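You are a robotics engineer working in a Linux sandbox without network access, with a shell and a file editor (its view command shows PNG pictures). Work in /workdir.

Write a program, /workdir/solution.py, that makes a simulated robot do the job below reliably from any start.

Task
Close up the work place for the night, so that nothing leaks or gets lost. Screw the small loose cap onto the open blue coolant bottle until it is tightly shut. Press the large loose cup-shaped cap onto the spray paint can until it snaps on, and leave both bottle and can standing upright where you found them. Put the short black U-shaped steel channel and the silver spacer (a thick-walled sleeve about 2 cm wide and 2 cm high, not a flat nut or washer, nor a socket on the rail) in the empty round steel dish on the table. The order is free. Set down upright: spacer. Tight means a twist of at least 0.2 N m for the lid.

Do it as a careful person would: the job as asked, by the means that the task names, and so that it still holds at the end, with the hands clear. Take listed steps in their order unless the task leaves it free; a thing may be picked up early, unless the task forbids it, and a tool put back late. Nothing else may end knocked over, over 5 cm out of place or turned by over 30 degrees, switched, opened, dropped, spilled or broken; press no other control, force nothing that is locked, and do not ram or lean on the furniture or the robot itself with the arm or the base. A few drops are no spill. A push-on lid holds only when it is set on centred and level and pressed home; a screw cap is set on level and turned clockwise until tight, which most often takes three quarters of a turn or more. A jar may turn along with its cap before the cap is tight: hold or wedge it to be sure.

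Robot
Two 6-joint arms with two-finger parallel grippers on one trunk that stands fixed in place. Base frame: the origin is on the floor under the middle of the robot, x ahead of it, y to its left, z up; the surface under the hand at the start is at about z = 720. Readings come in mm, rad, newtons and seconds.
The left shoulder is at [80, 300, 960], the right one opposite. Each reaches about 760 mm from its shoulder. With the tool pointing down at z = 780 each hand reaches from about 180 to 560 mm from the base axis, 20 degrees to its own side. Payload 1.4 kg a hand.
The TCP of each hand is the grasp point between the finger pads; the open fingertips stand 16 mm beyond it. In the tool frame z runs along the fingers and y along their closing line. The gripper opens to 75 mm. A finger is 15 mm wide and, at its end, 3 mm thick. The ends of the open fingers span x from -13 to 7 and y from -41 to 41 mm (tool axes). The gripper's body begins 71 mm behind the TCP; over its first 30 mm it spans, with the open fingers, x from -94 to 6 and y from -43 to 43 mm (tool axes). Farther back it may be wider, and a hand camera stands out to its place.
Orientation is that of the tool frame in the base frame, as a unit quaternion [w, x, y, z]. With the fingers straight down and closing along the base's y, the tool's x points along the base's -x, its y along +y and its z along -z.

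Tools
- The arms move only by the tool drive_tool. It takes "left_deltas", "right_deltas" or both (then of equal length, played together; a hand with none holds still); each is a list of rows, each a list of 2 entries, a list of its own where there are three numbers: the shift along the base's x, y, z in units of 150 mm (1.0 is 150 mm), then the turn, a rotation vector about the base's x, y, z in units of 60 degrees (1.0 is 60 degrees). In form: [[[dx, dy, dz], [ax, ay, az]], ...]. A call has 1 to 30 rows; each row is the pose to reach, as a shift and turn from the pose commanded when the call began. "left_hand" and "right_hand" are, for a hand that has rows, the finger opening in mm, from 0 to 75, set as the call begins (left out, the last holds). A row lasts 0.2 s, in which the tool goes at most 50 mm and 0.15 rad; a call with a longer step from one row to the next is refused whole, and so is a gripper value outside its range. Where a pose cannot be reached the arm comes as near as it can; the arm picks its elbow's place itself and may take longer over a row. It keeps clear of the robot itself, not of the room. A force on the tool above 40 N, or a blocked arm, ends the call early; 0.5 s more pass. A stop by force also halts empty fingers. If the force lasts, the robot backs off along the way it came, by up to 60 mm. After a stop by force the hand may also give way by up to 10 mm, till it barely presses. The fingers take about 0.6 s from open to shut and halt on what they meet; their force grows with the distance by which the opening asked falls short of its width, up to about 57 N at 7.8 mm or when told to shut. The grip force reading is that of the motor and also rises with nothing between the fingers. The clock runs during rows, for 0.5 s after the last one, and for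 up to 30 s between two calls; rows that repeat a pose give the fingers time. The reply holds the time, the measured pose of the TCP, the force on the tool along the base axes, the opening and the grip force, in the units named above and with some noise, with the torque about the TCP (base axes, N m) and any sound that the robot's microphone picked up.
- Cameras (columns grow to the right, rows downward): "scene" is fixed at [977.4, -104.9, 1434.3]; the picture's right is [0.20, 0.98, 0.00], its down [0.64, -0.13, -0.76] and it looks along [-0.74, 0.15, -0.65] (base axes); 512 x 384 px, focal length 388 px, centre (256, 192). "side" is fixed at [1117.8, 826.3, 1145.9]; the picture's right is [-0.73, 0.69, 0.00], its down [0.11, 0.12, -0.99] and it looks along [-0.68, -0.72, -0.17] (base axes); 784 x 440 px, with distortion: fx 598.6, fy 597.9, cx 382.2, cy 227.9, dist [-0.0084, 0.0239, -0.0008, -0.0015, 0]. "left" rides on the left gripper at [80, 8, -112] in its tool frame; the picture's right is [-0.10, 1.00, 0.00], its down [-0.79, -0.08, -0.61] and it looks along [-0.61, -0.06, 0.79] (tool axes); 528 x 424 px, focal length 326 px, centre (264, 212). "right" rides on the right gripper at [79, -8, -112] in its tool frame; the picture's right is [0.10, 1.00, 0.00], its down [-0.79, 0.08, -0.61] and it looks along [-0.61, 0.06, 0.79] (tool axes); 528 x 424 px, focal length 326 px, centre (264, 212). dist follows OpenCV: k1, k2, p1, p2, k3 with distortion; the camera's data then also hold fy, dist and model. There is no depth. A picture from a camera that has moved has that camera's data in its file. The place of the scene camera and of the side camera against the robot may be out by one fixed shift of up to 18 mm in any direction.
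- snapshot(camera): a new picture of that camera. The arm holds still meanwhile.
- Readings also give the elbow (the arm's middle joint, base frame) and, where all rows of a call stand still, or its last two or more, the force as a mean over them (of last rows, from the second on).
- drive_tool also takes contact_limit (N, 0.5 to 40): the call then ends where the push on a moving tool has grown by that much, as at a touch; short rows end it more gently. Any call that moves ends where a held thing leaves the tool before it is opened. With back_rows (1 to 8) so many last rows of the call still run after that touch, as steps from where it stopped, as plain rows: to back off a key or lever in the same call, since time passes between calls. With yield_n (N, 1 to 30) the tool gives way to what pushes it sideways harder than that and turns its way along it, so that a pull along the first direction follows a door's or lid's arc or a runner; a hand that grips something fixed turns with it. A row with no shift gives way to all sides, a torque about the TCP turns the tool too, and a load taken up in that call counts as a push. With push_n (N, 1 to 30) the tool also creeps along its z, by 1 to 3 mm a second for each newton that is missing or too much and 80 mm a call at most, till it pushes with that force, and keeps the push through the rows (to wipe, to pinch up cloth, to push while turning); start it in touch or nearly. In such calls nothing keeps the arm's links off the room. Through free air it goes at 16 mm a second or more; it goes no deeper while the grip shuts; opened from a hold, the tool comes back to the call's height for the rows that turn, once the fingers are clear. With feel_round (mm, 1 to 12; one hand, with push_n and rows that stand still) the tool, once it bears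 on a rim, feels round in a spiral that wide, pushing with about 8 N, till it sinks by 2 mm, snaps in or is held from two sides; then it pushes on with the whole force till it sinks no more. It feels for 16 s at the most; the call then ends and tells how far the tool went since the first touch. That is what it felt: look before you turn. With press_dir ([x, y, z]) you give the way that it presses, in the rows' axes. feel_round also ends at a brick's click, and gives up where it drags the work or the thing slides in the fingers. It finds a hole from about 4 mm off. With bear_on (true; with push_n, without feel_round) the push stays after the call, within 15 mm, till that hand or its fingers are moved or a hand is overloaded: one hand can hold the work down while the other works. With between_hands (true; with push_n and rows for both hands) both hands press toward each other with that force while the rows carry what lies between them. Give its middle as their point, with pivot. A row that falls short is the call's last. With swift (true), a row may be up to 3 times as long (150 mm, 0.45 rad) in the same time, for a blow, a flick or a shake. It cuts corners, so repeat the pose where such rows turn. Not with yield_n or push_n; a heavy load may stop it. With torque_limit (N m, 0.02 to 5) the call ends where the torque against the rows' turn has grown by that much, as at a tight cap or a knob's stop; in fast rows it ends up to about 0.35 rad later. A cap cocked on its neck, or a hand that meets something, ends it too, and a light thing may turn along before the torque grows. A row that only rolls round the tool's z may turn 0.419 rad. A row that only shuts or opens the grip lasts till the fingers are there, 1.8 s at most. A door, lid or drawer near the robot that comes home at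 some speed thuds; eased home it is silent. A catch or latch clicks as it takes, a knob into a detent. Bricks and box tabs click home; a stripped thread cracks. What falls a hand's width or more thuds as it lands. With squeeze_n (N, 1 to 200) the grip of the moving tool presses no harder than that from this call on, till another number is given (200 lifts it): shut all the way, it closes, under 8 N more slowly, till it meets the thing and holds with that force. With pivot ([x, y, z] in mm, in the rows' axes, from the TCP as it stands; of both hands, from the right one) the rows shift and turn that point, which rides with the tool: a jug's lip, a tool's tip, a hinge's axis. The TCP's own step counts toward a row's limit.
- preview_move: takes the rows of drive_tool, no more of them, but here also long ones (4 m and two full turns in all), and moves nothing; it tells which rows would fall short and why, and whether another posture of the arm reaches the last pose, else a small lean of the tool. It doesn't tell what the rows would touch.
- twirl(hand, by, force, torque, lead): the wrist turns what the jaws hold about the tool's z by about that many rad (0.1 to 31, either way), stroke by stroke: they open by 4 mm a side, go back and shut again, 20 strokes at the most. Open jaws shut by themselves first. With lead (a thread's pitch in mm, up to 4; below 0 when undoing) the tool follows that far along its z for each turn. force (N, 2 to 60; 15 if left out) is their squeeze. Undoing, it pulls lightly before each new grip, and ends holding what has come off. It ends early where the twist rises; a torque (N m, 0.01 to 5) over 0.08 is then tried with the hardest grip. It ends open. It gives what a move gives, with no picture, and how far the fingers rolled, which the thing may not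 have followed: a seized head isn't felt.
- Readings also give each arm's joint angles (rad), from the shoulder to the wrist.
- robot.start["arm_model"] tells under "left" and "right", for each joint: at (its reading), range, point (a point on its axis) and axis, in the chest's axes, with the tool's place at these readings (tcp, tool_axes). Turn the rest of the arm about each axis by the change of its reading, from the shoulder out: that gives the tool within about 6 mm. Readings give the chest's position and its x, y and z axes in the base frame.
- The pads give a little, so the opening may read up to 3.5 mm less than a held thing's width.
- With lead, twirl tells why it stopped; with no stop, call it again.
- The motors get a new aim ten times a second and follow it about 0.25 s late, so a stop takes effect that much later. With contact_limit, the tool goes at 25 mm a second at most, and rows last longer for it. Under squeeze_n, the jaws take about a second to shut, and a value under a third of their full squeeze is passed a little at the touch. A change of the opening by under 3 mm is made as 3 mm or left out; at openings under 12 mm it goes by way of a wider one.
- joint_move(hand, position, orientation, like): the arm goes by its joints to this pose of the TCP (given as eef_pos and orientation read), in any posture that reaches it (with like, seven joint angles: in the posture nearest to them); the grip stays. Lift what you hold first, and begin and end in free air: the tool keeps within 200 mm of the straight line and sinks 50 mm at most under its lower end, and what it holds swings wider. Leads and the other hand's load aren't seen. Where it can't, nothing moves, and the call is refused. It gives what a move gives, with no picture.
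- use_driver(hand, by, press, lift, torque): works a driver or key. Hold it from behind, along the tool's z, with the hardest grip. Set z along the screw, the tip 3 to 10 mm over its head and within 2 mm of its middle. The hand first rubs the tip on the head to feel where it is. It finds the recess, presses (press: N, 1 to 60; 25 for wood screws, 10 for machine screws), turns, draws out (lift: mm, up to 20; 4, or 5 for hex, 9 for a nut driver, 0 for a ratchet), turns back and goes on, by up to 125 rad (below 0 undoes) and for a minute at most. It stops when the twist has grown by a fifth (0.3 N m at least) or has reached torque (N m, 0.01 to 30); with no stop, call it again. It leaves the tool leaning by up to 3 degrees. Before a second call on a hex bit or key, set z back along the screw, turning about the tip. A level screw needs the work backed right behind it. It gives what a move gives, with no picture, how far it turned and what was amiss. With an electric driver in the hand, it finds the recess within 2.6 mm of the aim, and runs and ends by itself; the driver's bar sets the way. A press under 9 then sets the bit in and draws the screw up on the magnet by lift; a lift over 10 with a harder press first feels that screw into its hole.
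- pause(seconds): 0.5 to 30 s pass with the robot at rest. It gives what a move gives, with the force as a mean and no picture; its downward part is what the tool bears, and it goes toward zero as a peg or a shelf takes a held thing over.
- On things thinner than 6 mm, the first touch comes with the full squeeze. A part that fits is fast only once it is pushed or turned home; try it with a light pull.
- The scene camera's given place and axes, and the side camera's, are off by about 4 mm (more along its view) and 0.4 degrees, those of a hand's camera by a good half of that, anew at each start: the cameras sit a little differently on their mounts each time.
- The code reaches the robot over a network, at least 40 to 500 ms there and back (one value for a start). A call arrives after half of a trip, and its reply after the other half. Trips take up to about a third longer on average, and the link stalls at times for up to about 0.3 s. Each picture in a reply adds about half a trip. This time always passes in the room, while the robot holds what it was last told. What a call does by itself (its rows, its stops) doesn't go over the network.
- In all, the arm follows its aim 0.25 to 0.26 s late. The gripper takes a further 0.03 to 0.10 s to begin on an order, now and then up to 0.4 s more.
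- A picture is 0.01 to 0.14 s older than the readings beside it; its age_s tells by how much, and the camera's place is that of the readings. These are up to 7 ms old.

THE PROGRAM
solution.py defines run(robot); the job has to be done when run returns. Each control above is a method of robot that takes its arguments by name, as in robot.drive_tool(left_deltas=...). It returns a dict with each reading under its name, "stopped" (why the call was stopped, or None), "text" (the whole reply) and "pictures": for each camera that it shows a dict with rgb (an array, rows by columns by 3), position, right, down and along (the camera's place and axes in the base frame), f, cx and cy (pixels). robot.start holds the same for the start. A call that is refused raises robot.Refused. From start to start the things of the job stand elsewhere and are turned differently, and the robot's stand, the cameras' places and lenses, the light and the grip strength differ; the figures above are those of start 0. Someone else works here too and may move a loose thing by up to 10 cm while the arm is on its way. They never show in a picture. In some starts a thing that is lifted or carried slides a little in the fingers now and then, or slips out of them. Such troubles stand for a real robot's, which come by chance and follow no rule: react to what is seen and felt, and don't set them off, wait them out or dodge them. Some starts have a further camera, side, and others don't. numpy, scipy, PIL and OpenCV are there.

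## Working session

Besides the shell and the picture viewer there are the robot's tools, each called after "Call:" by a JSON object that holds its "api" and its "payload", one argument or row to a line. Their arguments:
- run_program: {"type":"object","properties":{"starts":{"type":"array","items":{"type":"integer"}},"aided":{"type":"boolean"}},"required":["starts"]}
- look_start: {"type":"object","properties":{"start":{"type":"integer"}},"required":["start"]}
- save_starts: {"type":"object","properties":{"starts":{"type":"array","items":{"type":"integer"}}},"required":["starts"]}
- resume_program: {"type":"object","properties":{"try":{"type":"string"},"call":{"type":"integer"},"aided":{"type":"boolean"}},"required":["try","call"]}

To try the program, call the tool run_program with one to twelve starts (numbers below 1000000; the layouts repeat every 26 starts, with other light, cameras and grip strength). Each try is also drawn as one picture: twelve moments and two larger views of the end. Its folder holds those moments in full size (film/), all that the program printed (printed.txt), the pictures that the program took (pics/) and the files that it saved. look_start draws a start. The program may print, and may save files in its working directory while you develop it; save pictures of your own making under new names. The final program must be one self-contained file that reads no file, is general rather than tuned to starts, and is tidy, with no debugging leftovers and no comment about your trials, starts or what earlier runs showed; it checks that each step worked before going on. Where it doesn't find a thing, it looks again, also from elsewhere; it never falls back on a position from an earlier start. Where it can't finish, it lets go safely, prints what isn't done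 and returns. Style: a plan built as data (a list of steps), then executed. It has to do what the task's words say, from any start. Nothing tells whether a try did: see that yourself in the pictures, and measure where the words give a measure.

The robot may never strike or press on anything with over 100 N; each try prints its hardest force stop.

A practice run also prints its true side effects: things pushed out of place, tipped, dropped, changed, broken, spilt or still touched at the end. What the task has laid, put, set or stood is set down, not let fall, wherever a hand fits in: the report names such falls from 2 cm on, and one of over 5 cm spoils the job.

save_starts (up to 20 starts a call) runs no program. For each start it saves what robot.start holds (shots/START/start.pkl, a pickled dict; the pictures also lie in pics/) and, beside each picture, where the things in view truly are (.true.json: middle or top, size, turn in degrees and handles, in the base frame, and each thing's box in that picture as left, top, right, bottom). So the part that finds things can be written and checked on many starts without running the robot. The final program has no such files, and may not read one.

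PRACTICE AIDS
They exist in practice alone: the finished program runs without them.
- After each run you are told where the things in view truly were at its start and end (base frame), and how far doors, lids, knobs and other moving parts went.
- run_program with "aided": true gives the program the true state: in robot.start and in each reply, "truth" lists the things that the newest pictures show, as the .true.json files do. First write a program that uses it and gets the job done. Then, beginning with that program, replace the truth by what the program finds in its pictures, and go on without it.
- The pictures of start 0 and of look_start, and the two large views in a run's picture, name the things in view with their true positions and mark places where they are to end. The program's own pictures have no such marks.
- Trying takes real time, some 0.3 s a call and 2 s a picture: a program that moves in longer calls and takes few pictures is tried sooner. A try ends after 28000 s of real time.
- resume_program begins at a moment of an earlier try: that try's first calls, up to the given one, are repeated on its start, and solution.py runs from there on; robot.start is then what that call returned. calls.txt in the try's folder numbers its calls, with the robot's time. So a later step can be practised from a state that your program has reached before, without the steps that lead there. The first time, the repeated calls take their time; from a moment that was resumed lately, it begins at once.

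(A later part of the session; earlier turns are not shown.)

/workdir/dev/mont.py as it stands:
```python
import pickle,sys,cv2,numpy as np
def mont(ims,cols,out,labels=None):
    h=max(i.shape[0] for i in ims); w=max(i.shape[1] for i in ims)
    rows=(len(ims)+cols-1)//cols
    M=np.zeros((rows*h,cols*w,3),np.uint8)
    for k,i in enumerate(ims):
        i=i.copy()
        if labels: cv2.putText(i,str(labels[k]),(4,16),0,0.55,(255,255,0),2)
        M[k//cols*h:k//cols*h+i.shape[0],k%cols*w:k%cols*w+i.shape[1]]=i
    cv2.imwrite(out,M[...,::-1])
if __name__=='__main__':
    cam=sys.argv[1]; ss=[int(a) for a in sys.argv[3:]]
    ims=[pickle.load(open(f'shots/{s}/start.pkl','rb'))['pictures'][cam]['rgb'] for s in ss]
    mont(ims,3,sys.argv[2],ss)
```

View /workdir/v/a.png

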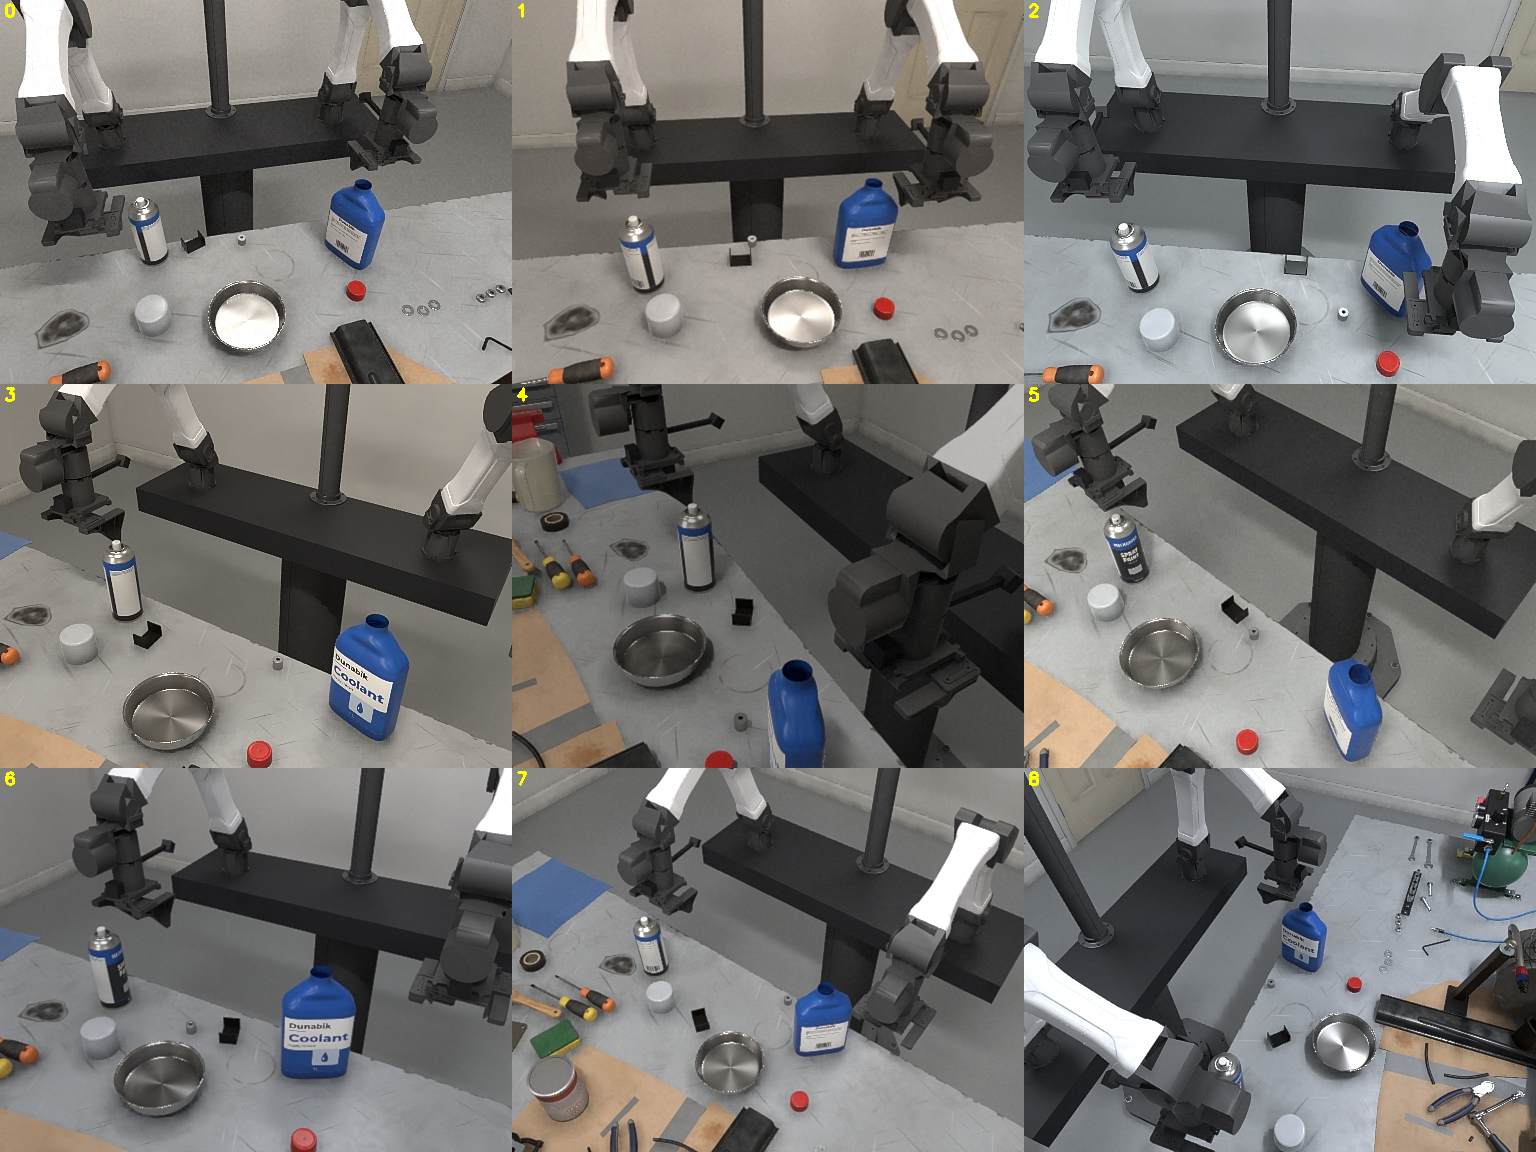

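View /workdir/v/b.png

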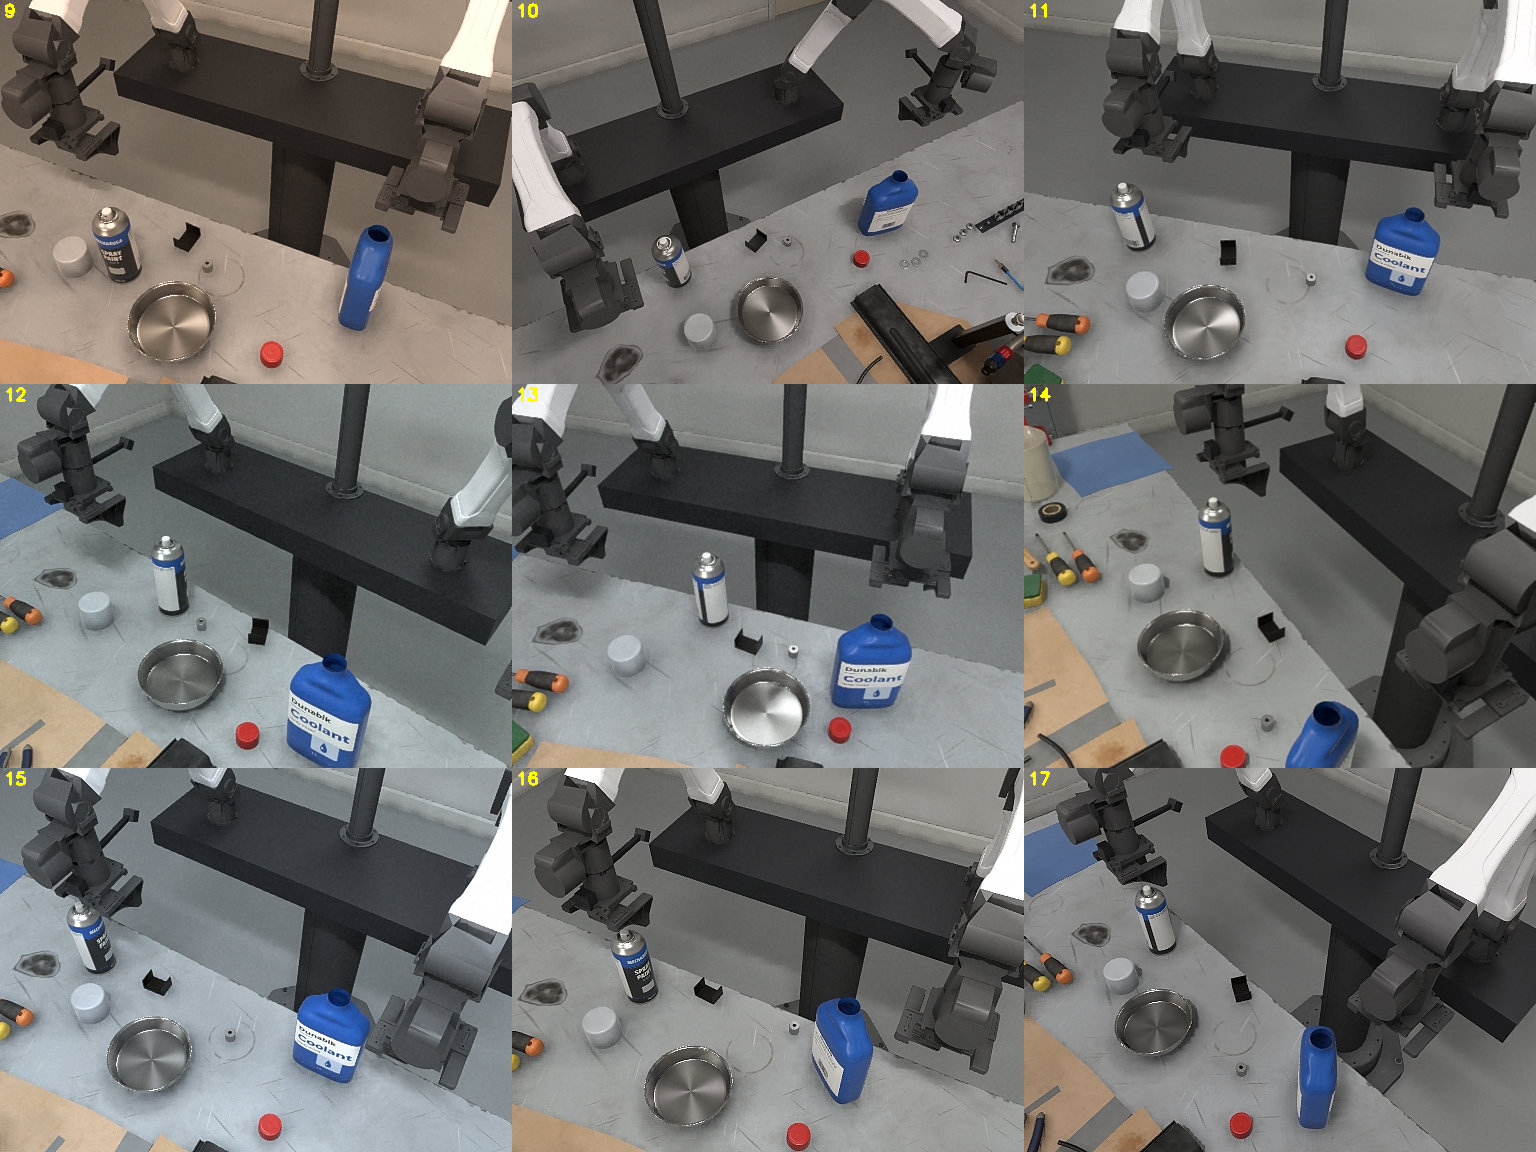

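View /workdir/v/c.png

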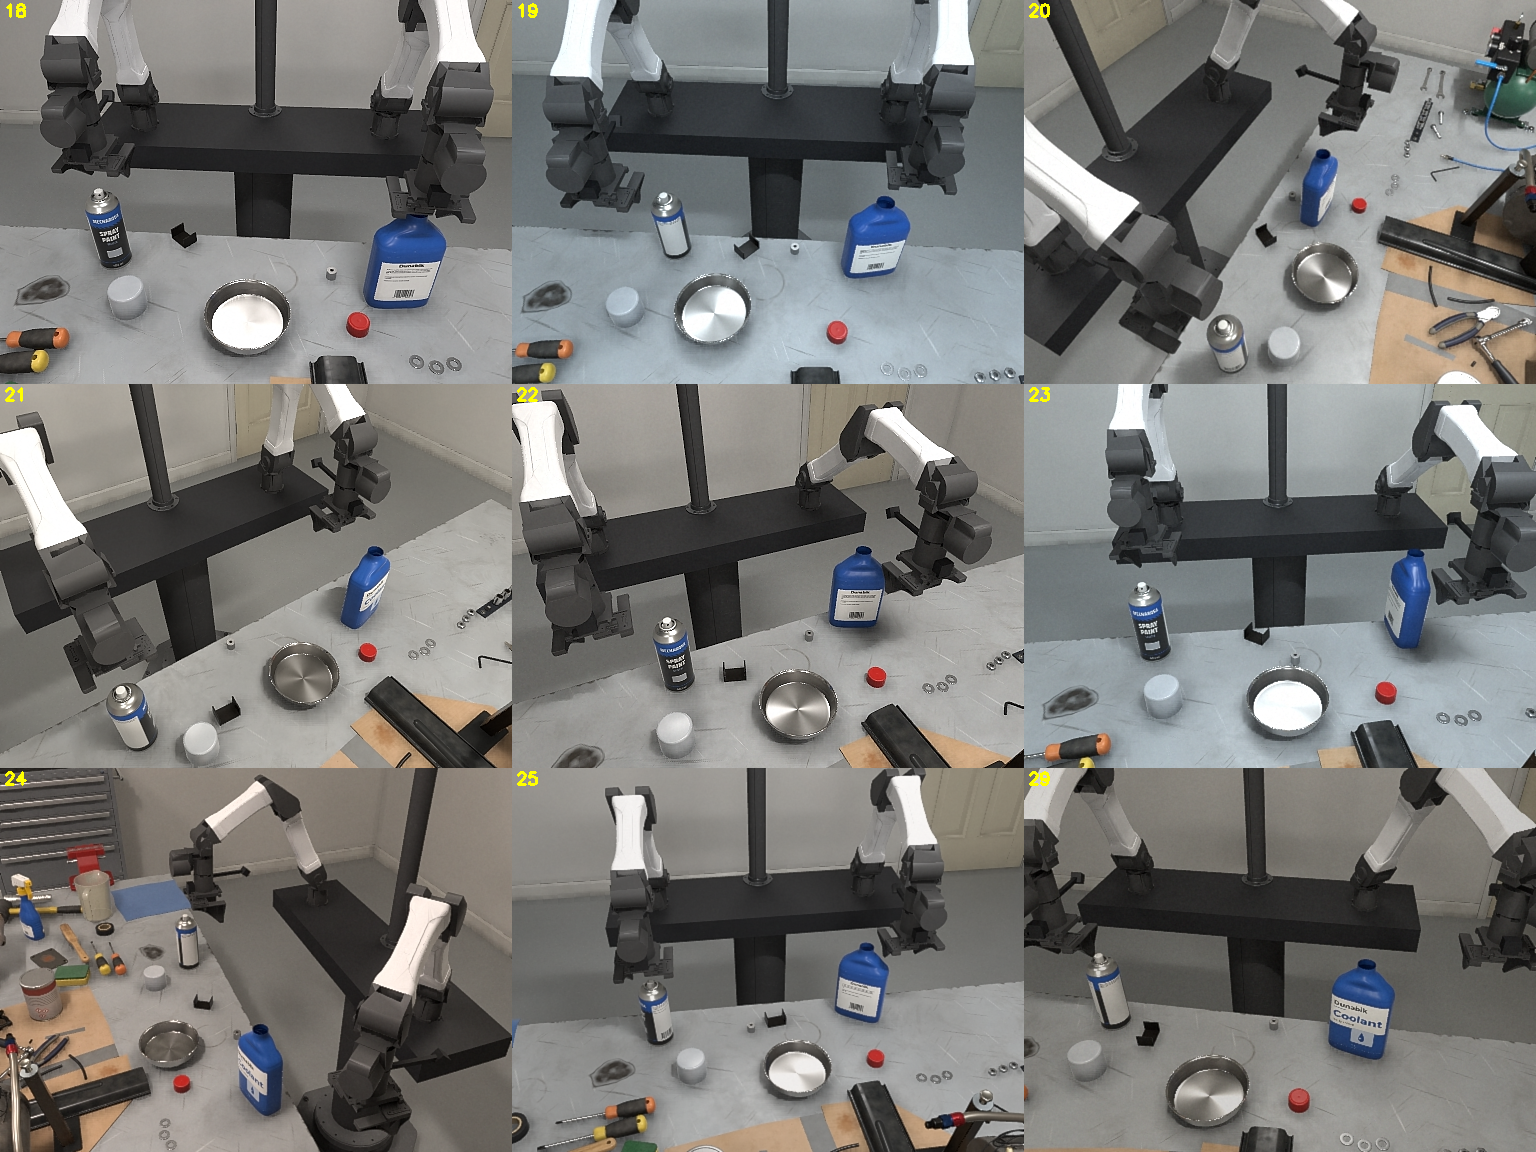

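```bash
cd /workdir; python3 - <<'E'
import sys; sys.path.insert(0,'dev')
from mont import *
ss=[1,2,3,4,5,6]
mont([pickle.load(open(f'shots/{s}/start.pkl','rb'))['pictures']['side']['rgb'] for s in ss],2,'v/a.png',ss)
ss=[0,1,2,7,9,13]
mont([pickle.load(open(f'shots/{s}/start.pkl','rb'))['pictures'][c]['rgb'] for c in('left','right') for s in ss[:3]],3,'v/b.png')
for s in range(26):
    p=pickle.load(open(f'shots/{s}/start.pkl','rb'))['pictures']
    print(s,p['side']['position'],p['side']['along'],p['side']['f'],p['side']['rgb'].shape, p['left']['f'],p['left']['rgb'].shape,p['right']['f'], p['scene']['rgb'].shape, [k for k in p['scene'] if k not in p['left']], 'dist' in p['left'])
E
```

```text
0 [1117.8  826.3 1145.9] [-0.6767 -0.7171 -0.1669] 598.6 (440, 784, 3) 326.0 (424, 528, 3) 326.0 (384, 512, 3) [] False
1 [ 978.5  426.4 1088.4] [-0.8143 -0.5469 -0.1945] 469.2 (440, 784, 3) 326.0 (424, 528, 3) 326.0 (384, 512, 3) [] False
2 [ 980.2 -415.8 1099.2] [-0.8088  0.5396 -0.2337] 496.4 (440, 784, 3) 326.0 (424, 528, 3) 326.0 (384, 512, 3) [] False
3 [ 958.1 1080.8 1455.3] [-0.4655 -0.7761 -0.4254] 598.6 (440, 784, 3) 326.0 (424, 528, 3) 326.0 (384, 512, 3) [] False
4 [1018.5 -319.5 1240.6] [-0.8109  0.3974 -0.4295] 445.3 (440, 784, 3) 326.0 (424, 528, 3) 326.0 (384, 512, 3) [] False
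5 [1448.6 -451.2 1179.4] [-0.8922  0.4141 -0.1801] 598.6 (440, 784, 3) 326.0 (424, 528, 3) 326.0 (384, 512, 3) [] False
6 [ 984.6 -605.8 1184.4] [-0.6364  0.6867 -0.3513] 460.0 (440, 784, 3) 326.0 (424, 528, 3) 326.0 (384, 512, 3) [] False
7 [ 886.9 -578.9 1242.4] [-0.6265  0.6729 -0.3933] 494.0 (440, 784, 3) 326.0 (424, 528, 3) 326.0 (384, 512, 3) [] False
8 [1124.8 -267.3 1148.2] [-0.8938  0.3236 -0.3104] 459.1 (440, 784, 3) 326.0 (424, 528, 3) 326.0 (384, 512, 3) [] False
9 [1532.4  -93.5 1343.2] [-0.9292  0.0694 -0.3629] 598.6 (440, 784, 3) 326.0 (424, 528, 3) 326.0 (384, 512, 3) [] False
10 [1205.4 -695.4 1280.5] [-0.7253  0.6133 -0.3126] 598.6 (440, 784, 3) 326.0 (424, 528, 3) 326.0 (384, 512, 3) [] False
11 [1295.3  645.5 1419.1] [-0.7373 -0.5335 -0.4145] 598.6 (440, 784, 3) 326.0 (424, 528, 3) 326.0 (384, 512, 3) [] False
12 [1194.4  115.7 1136.7] [-0.977  -0.0107 -0.2128] 590.8 (440, 784, 3) 326.0 (424, 528, 3) 326.0 (384, 512, 3) [] False
13 [1388.1 -357.5 1269.2] [-0.8976  0.3228 -0.3003] 598.6 (440, 784, 3) 326.0 (424, 528, 3) 326.0 (384, 512, 3) [] False
14 [ 970.4 -532.6 1091.3] [-0.7334  0.6344 -0.2443] 466.8 (440, 784, 3) 326.0 (424, 528, 3) 326.0 (384, 512, 3) [] False
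15 [ 844.8 -719.9 1110.6] [-0.5677  0.7875 -0.24  ] 521.7 (440, 784, 3) 326.0 (424, 528, 3) 326.0 (384, 512, 3) [] False
16 [1115.9 -276.7 1160.2] [-0.8932  0.3051 -0.3303] 447.4 (440, 784, 3) 326.0 (424, 528, 3) 326.0 (384, 512, 3) [] False
17 [1067.1  913.1 1146.6] [-0.5877 -0.7898 -0.1753] 598.6 (440, 784, 3) 326.0 (424, 528, 3) 326.0 (384, 512, 3) [] False
18 [ 897.4 -495.6 1282.4] [-0.6877  0.5672 -0.4532] 467.4 (440, 784, 3) 326.0 (424, 528, 3) 326.0 (384, 512, 3) [] False
19 [1122.5  814.7 1304.8] [-0.636  -0.7004 -0.324 ] 598.6 (440, 784, 3) 326.0 (424, 528, 3) 326.0 (384, 512, 3) [] False
20 [ 1099.1 -1220.   1505.3] [-0.4993  0.7812 -0.3746] 598.6 (440, 784, 3) 326.0 (424, 528, 3) 326.0 (384, 512, 3) [] False
21 [ 842.8  622.6 1173.1] [-0.5901 -0.7484 -0.3028] 497.4 (440, 784, 3) 326.0 (424, 528, 3) 326.0 (384, 512, 3) [] False
22 [ 741.4 -721.6 1088.4] [-0.4601  0.866  -0.1959] 572.0 (440, 784, 3) 326.0 (424, 528, 3) 326.0 (384, 512, 3) [] False
23 [ 847.8 -703.5 1195.8] [-0.5333  0.7845 -0.3163] 536.0 (440, 784, 3) 326.0 (424, 528, 3) 326.0 (384, 512, 3) [] False
24 [1084.4  698.9 1168.4] [-0.7662 -0.5918 -0.2505] 598.6 (440, 784, 3) 326.0 (424, 528, 3) 326.0 (384, 512, 3) [] False
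25 [1004.4  518.2 1179.8] [-0.7324 -0.6111 -0.3001] 530.5 (440, 784, 3) 326.0 (424, 528, 3) 326.0 (384, 512, 3) [] False
```

View /workdir/v/a.png

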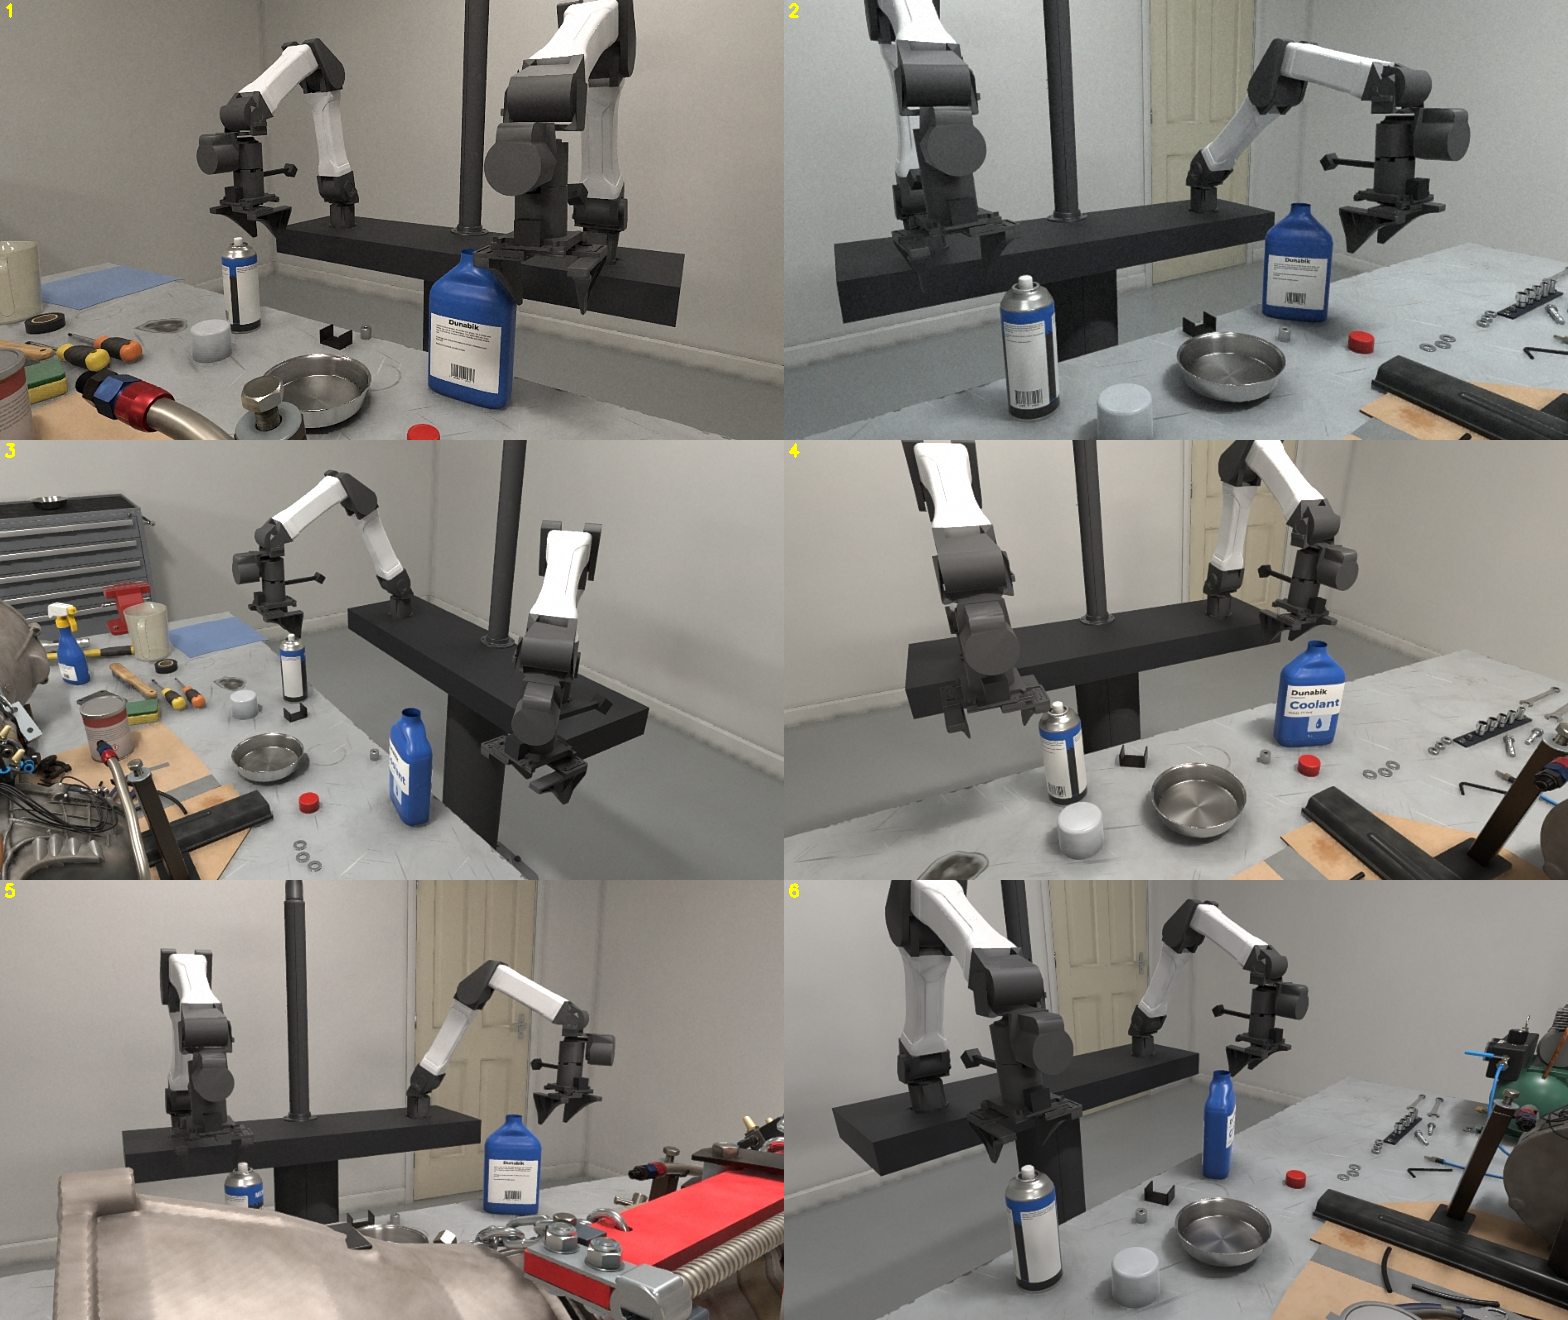

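View /workdir/v/b.png

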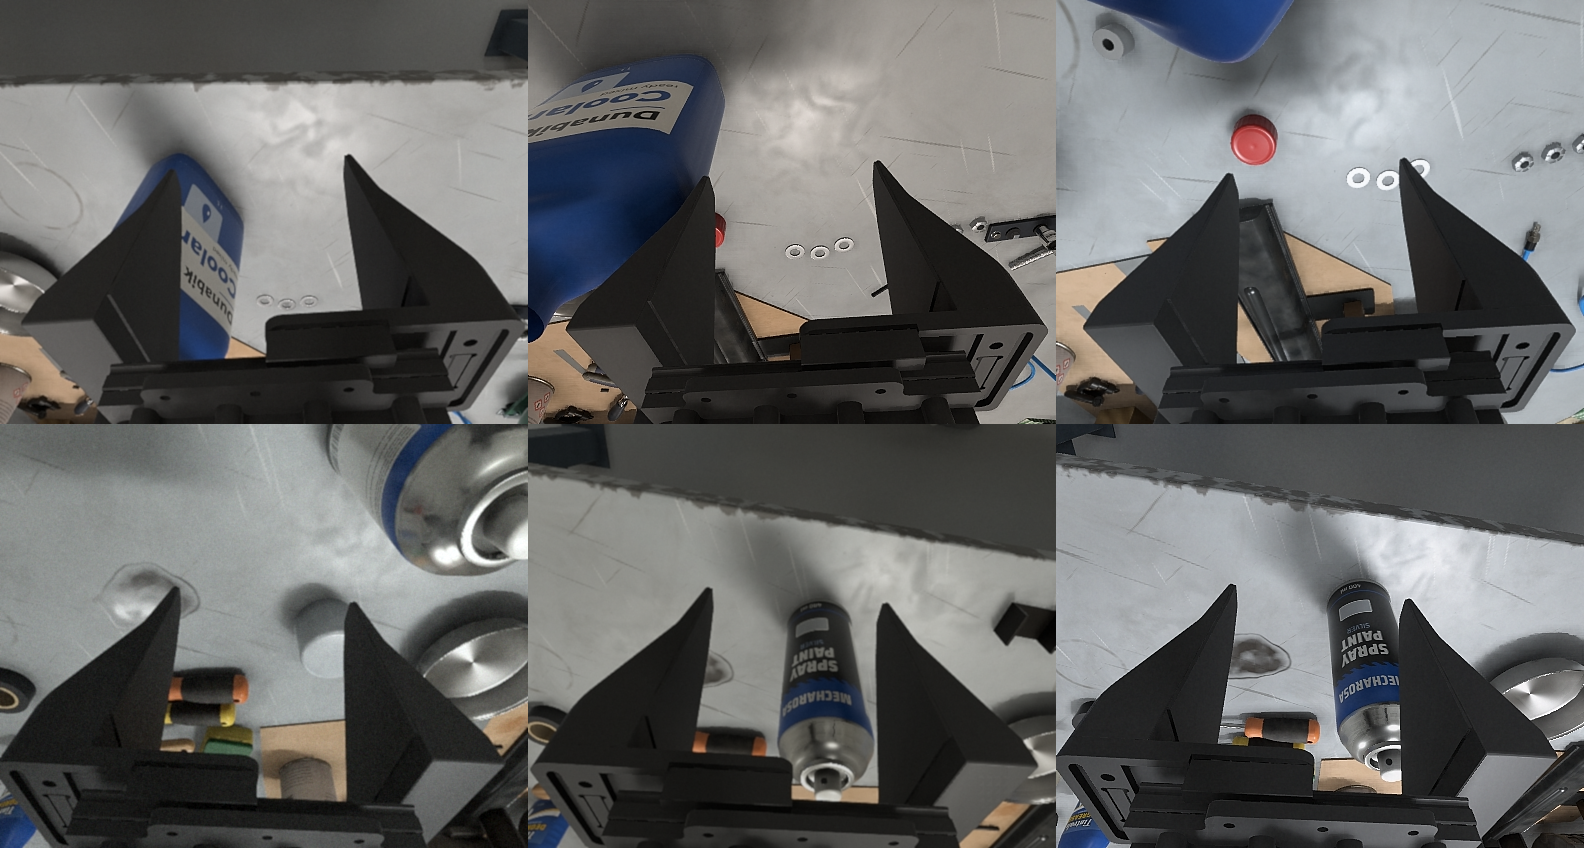

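```bash
cd /workdir; cat > solution.py <<'E'
import numpy as np, pickle, time, os, sys
def show(tag, r):
    print('-----', tag, {k:(type(v).__name__) for k,v in r.items() if k not in('text',)} if tag=='a' else '', list(r.get('pictures',{})))
    print(r['text'])
def run(robot):
    print([a for a in dir(robot) if not a.startswith('_')], os.getcwd())
    t=time.time()
    r=robot.drive_tool(left_deltas=[[[0,0,0.2*i],[0,0,0]] for i in range(1,5)], right_deltas=[[[0,0,0.2*i],[0,0,0]] for i in range(1,5)])
    print('real',time.time()-t); show('a',r)
    t=time.time()
    r=robot.snapshot(camera='left'); print('real',time.time()-t); show('snap',r); print(r.keys())
    t=time.time()
    r=robot.pause(seconds=1); print('real',time.time()-t);show('pause',r)
    r=robot.preview_move(left_deltas=[[[2,0,0],[0,0,0]]]); show('prev',r); print(r.keys())
    t=time.time()
    r=robot.drive_tool(left_deltas=[[[0,0,0],[0,0,0]]]*3, left_hand=40); print('real',time.time()-t);show('still',r)
    t=time.time()
    r=robot.joint_move(hand='left',position=[350,300,1020],orientation=[0,0,1,0]); print('real',time.time()-t);show('jm',r)
    print(r.get('truth'))
E
```

```text
(no output)
```

Call:
{"api": "run_program", "payload": {
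  "starts": [0],
  "aided": true
}}

```text
start 0: the program ran to its end; ended at 7 s after 6 calls; force stops 0; side effects: none; picture: runs/003_start0/film.png
truly, at the start (base frame, mm): coolant bottle middle [430.0, 225.0, 831.0], turned -151.0 degrees; spray can middle [346.0, -219.0, 809.0], turned -113.0 degrees; steel channel middle [333.0, -127.0, 733.0], turned 113.0 degrees; dish top [562.0, -40.0, 734.0], turned 83.0 degrees; steel spacer middle [349.0, -12.0, 730.0], turned -147.0 degrees; lid middle [520.0, -220.0, 746.0], turned -90.0 degrees; cross screwdriver middle [615.0, -400.0, 735.0], turned -86.0 degrees; lid middle [540.0, 200.0, 731.0], turned -90.0 degrees; flat screwdriver middle [665.0, -420.0, 735.0], turned -83.0 degrees; washer middle [600.0, 290.0, 721.0], turned -90.0 degrees; washer middle [600.0, 350.0, 721.0], turned -90.0 degrees; steel parts dish middle [562.0, -40.0, 741.0], turned 83.0 degrees; washer middle [608.0, 320.0, 721.0], turned -90.0 degrees; nut middle [607.0, 454.0, 724.0], turned -40.0 degrees; nut middle [601.0, 482.0, 724.0], turned -65.0 degrees; sponge middle [750.0, -330.0, 736.0]
truly, at the end (base frame, mm): coolant bottle middle [430.0, 225.0, 831.0], turned -151.0 degrees; spray can middle [346.0, -219.0, 809.0], turned -113.0 degrees; steel channel middle [333.0, -127.0, 733.0], turned 113.0 degrees; dish top [562.0, -40.0, 734.0], turned 83.0 degrees; steel spacer middle [349.0, -12.0, 730.0], turned -147.0 degrees; lid middle [520.0, -220.0, 746.0], turned -90.0 degrees; lid middle [540.0, 200.0, 731.0], turned -90.0 degrees; cross screwdriver middle [615.0, -400.0, 735.0], turned -86.0 degrees; washer middle [600.0, 290.0, 721.0], turned -90.0 degrees; washer middle [600.0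, 350.0, 721.0], turned -90.0 degrees; washer middle [608.0, 320.0, 721.0], turned -90.0 degrees; flat screwdriver middle [665.0, -420.0, 735.0], turned -83.0 degrees; steel parts dish middle [562.0, -40.0, 741.0], turned 83.0 degrees; nut middle [607.0, 454.0, 724.0], turned -40.0 degrees; nut middle [601.0, 482.0, 724.0], turned -65.0 degrees; nut middle [595.0, 510.0, 724.0], turned -90.0 degrees
-0.01]
right_width: 75.1
right_grasp_force: 0.1
right_joint angles: [0.007, 0.436, 0.0, 1.196, 1.527, 1.578, -0.005]
right_elbow: [192.1, -299.1, 1199.0]
chest position: [-0.1, -0.1, 959.8]
chest axes: [[1.0, 0.0, 0.0], [0.0, 1.0, 0.0], [0.0, 0.0, 1.0]]
[{'name': 'coolant bottle', 'centre': [430.0, 225.0, 831.0], 'size': [117.0, 58.0, 223.0], 'yaw': -151.0, 'tilt': 0, 'foot_top_z': [720.0, 943.0]}, {'name': 'spray can', 'centre': [346.0, -219.0, 809.0], 'size': [66.0, 66.0, 179.0], 'yaw': -113.0, 'tilt': 0, 'foot_top_z': [720.0, 899.0]}, {'name': 'steel channel', 'centre': [333.0, -127.0, 733.0], 'size': [48.0, 34.0, 26.0], 'yaw': 113.0, 'tilt': 0, 'foot_top_z': [720.0, 746.0]}, {'name': 'dish', 'top': [562.0, -40.0, 734.0], 'size': [94.0, 94.0], 'yaw': 83.0}, {'name': 'steel spacer', 'centre': [349.0, -12.0, 730.0], 'size': [20.0, 19.0, 20.0], 'yaw': -147.0, 'tilt': 0, 'foot_top_z': [720.0, 740.0]}, {'name': 'lid', 'centre': [520.0, -220.0, 746.0], 'size': [66.0, 66.0, 51.0], 'yaw': -90.0, 'tilt': 0, 'foot_top_z': [720.0, 771.0]}, {'name': 'lid', 'centre': [540.0, 200.0, 731.0], 'size': [40.0, 40.0, 22.0], 'yaw': -90.0, 'tilt': 0, 'foot_top_z': [720.0, 742.0]}, {'name': 'cross screwdriver', 'centre': [615.0, -400.0, 735.0], 'size': [204.0, 34.0, 31.0], 'yaw': -86.0, 'tilt': 0, 'foot_top_z': [720.0, 751.0], 'handles': [[611.0, -344.0, 735.0]]}, {'name': 'washer', 'centre': [600.0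, 290.0, 721.0], 'size': [24.0, 24.0, 3.0], 'yaw': -90.0, 'tilt': 0, 'foot_top_z': [720.0, 723.0]}, {'name': 'washer', 'centre': [600.0, 350.0, 721.0], 'size': [24.0, 24.0, 3.0], 'yaw': -90.0, 'tilt': 0, 'foot_top_z': [720.0, 723.0]}, {'name': 'washer', 'centre': [608.0, 320.0, 721.0], 'size': [24.0, 24.0, 3.0], 'yaw': -90.0, 'tilt': 0, 'foot_top_z': [720.0, 723.0]}, {'name': 'flat screwdriver', 'centre': [665.0, -420.0, 735.0], 'size': [214.0, 34.0, 31.0], 'yaw': -83.0, 'tilt': 0, 'foot_top_z': [720.0, 751.0], 'handles': [[658.0, -360.0, 735.0]]}, {'name': 'steel parts dish', 'centre': [562.0, -40.0, 741.0], 'size': [150.0, 146.0, 42.0], 'yaw': 83.0, 'tilt': 0, 'foot_top_z': [720.0, 762.0]}, {'name': 'nut', 'centre': [607.0, 454.0, 724.0], 'size': [19.0, 16.0, 8.0], 'yaw': -40.0, 'tilt': 0, 'foot_top_z': [720.0, 728.0]}, {'name': 'nut', 'centre': [601.0, 482.0, 724.0], 'size': [19.0, 16.0, 8.0], 'yaw': -65.0, 'tilt': 0, 'foot_top_z': [720.0, 728.0]}, {'name': 'nut', 'centre': [595.0, 510.0, 724.0], 'size': [19.0, 16.0, 8.0], 'yaw': -90.0, 'tilt': 0, 'foot_top_z': [720.0, 728.0]}]
```

```bash
cd /workdir; ls -R runs | head -40; cut -c1-600 runs/003_start0/printed.txt | grep -v -e ^right_ -e ^chest; cat runs/003_start0/calls.txt
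```

```text
runs:
003_start0

runs/003_start0:
calls.txt
film
film.png
pics
printed.txt
solution.py

runs/003_start0/film:
00_0s.png
01_0s.png
02_0s.png
03_6s.png
04_6s.png
05_6s.png
06_6s.png
07_6s.png
08_6s.png
09_7s.png
10_7s.png
11_7s.png

runs/003_start0/pics:
000_left.json
000_left.png
000_right.json
000_right.png
000_scene.json
000_scene.png
000_side.json
000_side.png
002_left.json
002_left.png
['Refused', 'start'] /workdir/runs/003_start0
real 1.095458984375
----- a {'stopped': 'NoneType', 'time': 'float', 'left_eef_pos': 'list', 'left_orientation': 'list', 'left_wrist_force': 'list', 'left_torque': 'list', 'left_width': 'float', 'left_grasp_force': 'float', 'left_joint angles': 'list', 'left_elbow': 'list', 'right_eef_pos': 'list', 'right_orientation': 'list', 'right_wrist_force': 'list', 'right_torque': 'list', 'right_width': 'float', 'right_grasp_force': 'float', 'right_joint angles': 'list', 'right_elbow': 'list', "left joints allow a turn about the tool's z of": 'list', "right joints allow a turn about the tool's z of": 'list', 'chest positio
time: 1.5
left_eef_pos: [304.7, 301.3, 1000.6]
left_orientation: [-0.004, -0.002, 1.0, -0.004]
left_wrist_force: [-1.4, -0.2, -3.9]
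left_torque: [0.01, -0.07, 0.04]
left_width: 75.1
left_grasp_force: 0.0
left_joint angles: [-0.009, 0.073, 0.0, 1.669, 1.408, 1.564, -0.005]
left_elbow: [99.1, 300.1, 1223.1]
left joints allow a turn about the tool's z of: [2.094, -2.094]
right joints allow a turn about the tool's z of: [2.094, -2.094]
real 0.5841412544250488
----- snap  ['left']
taken
dict_keys(['stopped', 'text', 'taken', 'truth', 'pictures'])
real 1.0517034530639648
----- pause  []
time: 3.9
left_eef_pos: [304.9, 301.0, 1000.6]
left_orientation: [-0.004, -0.002, 1.0, -0.004]
left_wrist_force: [-0.9, 0.4, -1.1]
left_mean force: [-0.57, 0.22, -2.37]
left_torque: [0.03, -0.05, 0.04]
left_width: 75.1
left_grasp_force: 0.1
left_joint angles: [-0.007, 0.073, 0.0, 1.669, 1.407, 1.564, -0.005]
left_elbow: [99.1, 300.1, 1223.1]
----- prev  []
left hand would fall short: row 1 (row 1: joint 4 at its end (1 is at the shoulder); short by 198.0 mm and 0.0 rad; no clear posture reaches the last pose from here)
dict_keys(['stopped', 'text', 'left hand would fall short', 'truth', 'pictures'])
real 0.8860464096069336
----- still  []
time: 5.7
left_eef_pos: [305.4, 301.1, 1002.0]
left_orientation: [-0.003, -0.002, 1.0, -0.003]
left_wrist_force: [-1.9, 0.3, -1.1]
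left_mean force: [-1.69, -0.02, -2.31]
left_torque: [0.0, -0.03, 0.01]
left_width: 40.1
left_grasp_force: 0.1
left_joint angles: [-0.009, 0.073, 0.0, 1.663, 1.41, 1.564, -0.005]
left_elbow: [99.1, 300.1, 1223.1]
left joints allow a turn about the tool's z of: [2.094, -2.094]
real 0.8005833625793457
----- jm  []
time: 6.8
left_eef_pos: [348.7, 300.8, 1020.9]
left_orientation: [0.003, -0.001, 1.0, 0.001]
left_wrist_force: [-5.2, 0.8, -4.3]
left_torque: [0.03, -0.06, -0.06]
left_width: 40.1
left_grasp_force: 0.1
left_joint angles: [-0.002, 0.243, 0.0, 1.389, 1.506, 1.573, 0.0]
left_elbow: [142.9, 299.8, 1216.1]
[{'name': 'coolant bottle', 'centre': [430.0, 225.0, 831.0], 'size': [117.0, 58.0, 223.0], 'yaw': -151.0, 'tilt': 0, 'foot_top_z': [720.0, 943.0]}, {'name': 'spray can', 'centre': [346.0, -219.0, 809.0], 'size': [66.0, 66.0, 179.0], 'yaw': -113.0, 'tilt': 0, 'foot_top_z': [720.0, 899.0]}, {'name': 'steel channel', 'centre': [333.0, -127.0, 733.0], 'size': [48.0, 34.0, 26.0], 'yaw': 113.0, 'tilt': 0, 'foot_top_z': [720.0, 746.0]}, {'name': 'dish', 'top': [562.0, -40.0, 734.0], 'size': [94.0, 94.0], 'yaw': 83.0}, {'name': 'steel spacer', 'centre': [349.0, -12.0, 730.0], 'size': [20.0, 19.0, 20.0
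1 1.5 s drive_tool
2 1.9 s snapshot
3 3.9 s pause
4 4.1 s preview_move
5 5.7 s drive_tool
6 6.8 s joint_move
```

```bash
cd /workdir; cat > dev/kin.py <<'E'
import numpy as np, pickle
from scipy.spatial.transform import Rotation as Ro
def fk(model,q):
    R=np.eye(3); t=np.zeros(3)
    for a,p,q0,qq in zip(model['axis'],model['point'],model['at'],q):
        a=np.array(a,float); p=np.array(p,float)
        if not a.any(): continue
        Ri=Ro.from_rotvec(a/np.linalg.norm(a)*(qq-q0)).as_matrix()
        t=t+R@(p-Ri@p); R=R@Ri
    return R@np.array(model['tcp'])+t+[0,0,960], R@np.array(model['tool_axes']).T
def canon(model,q):
    R=np.eye(3); t=np.zeros(3); out=[]
    for a,p,q0,qq in zip(model['axis'],model['point'],model['at'],q):
        a=np.array(a,float); p=np.array(p,float)
        if not a.any(): continue
        out.append((R@a,R@p+t))
        Ri=Ro.from_rotvec(a/np.linalg.norm(a)*(qq-q0)).as_matrix()
        t=t+R@(p-Ri@p); R=R@Ri
    return out
if __name__=='__main__':
    np.set_printoptions(precision=3,suppress=True)
    for s in (0,3,7):
        d=pickle.load(open(f'shots/{s}/start.pkl','rb'))
        for h in('left','right'):
            m=d['arm_model'][h]
            q=[0,0,0,np.pi/2,np.pi/2,np.pi/2,0]
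            if s==0:
              for a,p in canon(m,q): print(a,p)
            print(s,h,*fk(m,q)); print(fk(m,d[h+'_joint angles'])[0],d[h+'_eef_pos'])
E
python3 dev/kin.py
python3 - <<'E'
import cv2
a=cv2.imread('/workdir/shots/2/pics/000_side.png')[60:280,480:740]
b=cv2.imread('/workdir/shots/12/pics/000_side.png')
c=cv2.imread('/workdir/shots/22/pics/000_side.png')
import numpy as np
cv2.imwrite('/workdir/v/a.png',np.vstack([cv2.resize(x,None,fx=2,fy=2,interpolation=cv2.INTER_CUBIC) for x in (b,c)]))
E
```

```text
[ 0.  0. -1.] [ 60.  300.  -40.9]
[0. 1. 0.] [ 80.    299.978   0.   ]
[ 0.  1. -0.] [ 80.028 299.955 264.035]
[ 0.  1. -0.] [325.043 299.931 323.952]
[ 1. -0. -0.] [364.56  299.988 250.   ]
[0. 0. 1.] [325.023 300.051 214.651]
0 left [ 281.014  300.033 1043.718] [[-1. -0. -0.]
 [ 0.  1. -0.]
 [ 0. -0. -1.]]
[306.491 300.848 884.641] [306.5, 300.8, 884.5]
[0. 0. 1.] [  60.  -300.   -40.9]
[0. 1. 0.] [  80.    -300.005    0.   ]
[0. 1. 0.] [  79.98  -299.926  264.04 ]
[0. 1. 0.] [ 324.968 -299.993  323.959]
[-1.  0. -0.] [ 364.544 -299.995  250.025]
[ 0. -0. -1.] [ 325.05  -299.957  214.748]
0 right [ 281.036 -300.056 1043.692] [[-1. -0.  0.]
 [-0.  1. -0.]
 [-0. -0. -1.]]
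[ 393.5   -299.811  884.266] [393.8, -299.7, 884.3]
3 left [ 281.04   300.008 1043.668] [[-1. -0. -0.]
 [ 0.  1. -0.]
 [ 0. -0. -1.]]
[322.965 539.687 888.438] [322.8, 539.9, 888.1]
3 right [ 281.014 -300.057 1043.706] [[-1. -0. -0.]
 [-0.  1. -0.]
 [ 0. -0. -1.]]
[ 397.739 -299.785  885.2  ] [397.9, -299.4, 885.7]
7 left [ 281.04   299.984 1043.742] [[-1. -0. -0.]
 [-0.  1.  0.]
 [-0.  0. -1.]]
[392.887 297.422 890.387] [393.3, 297.7, 890.5]
7 right [ 281.031 -299.989 1043.682] [[-1.  0.  0.]
 [-0.  1.  0.]
 [-0.  0. -1.]]
[ 394.134 -302.001  884.607] [393.9, -302.6, 884.4]
```

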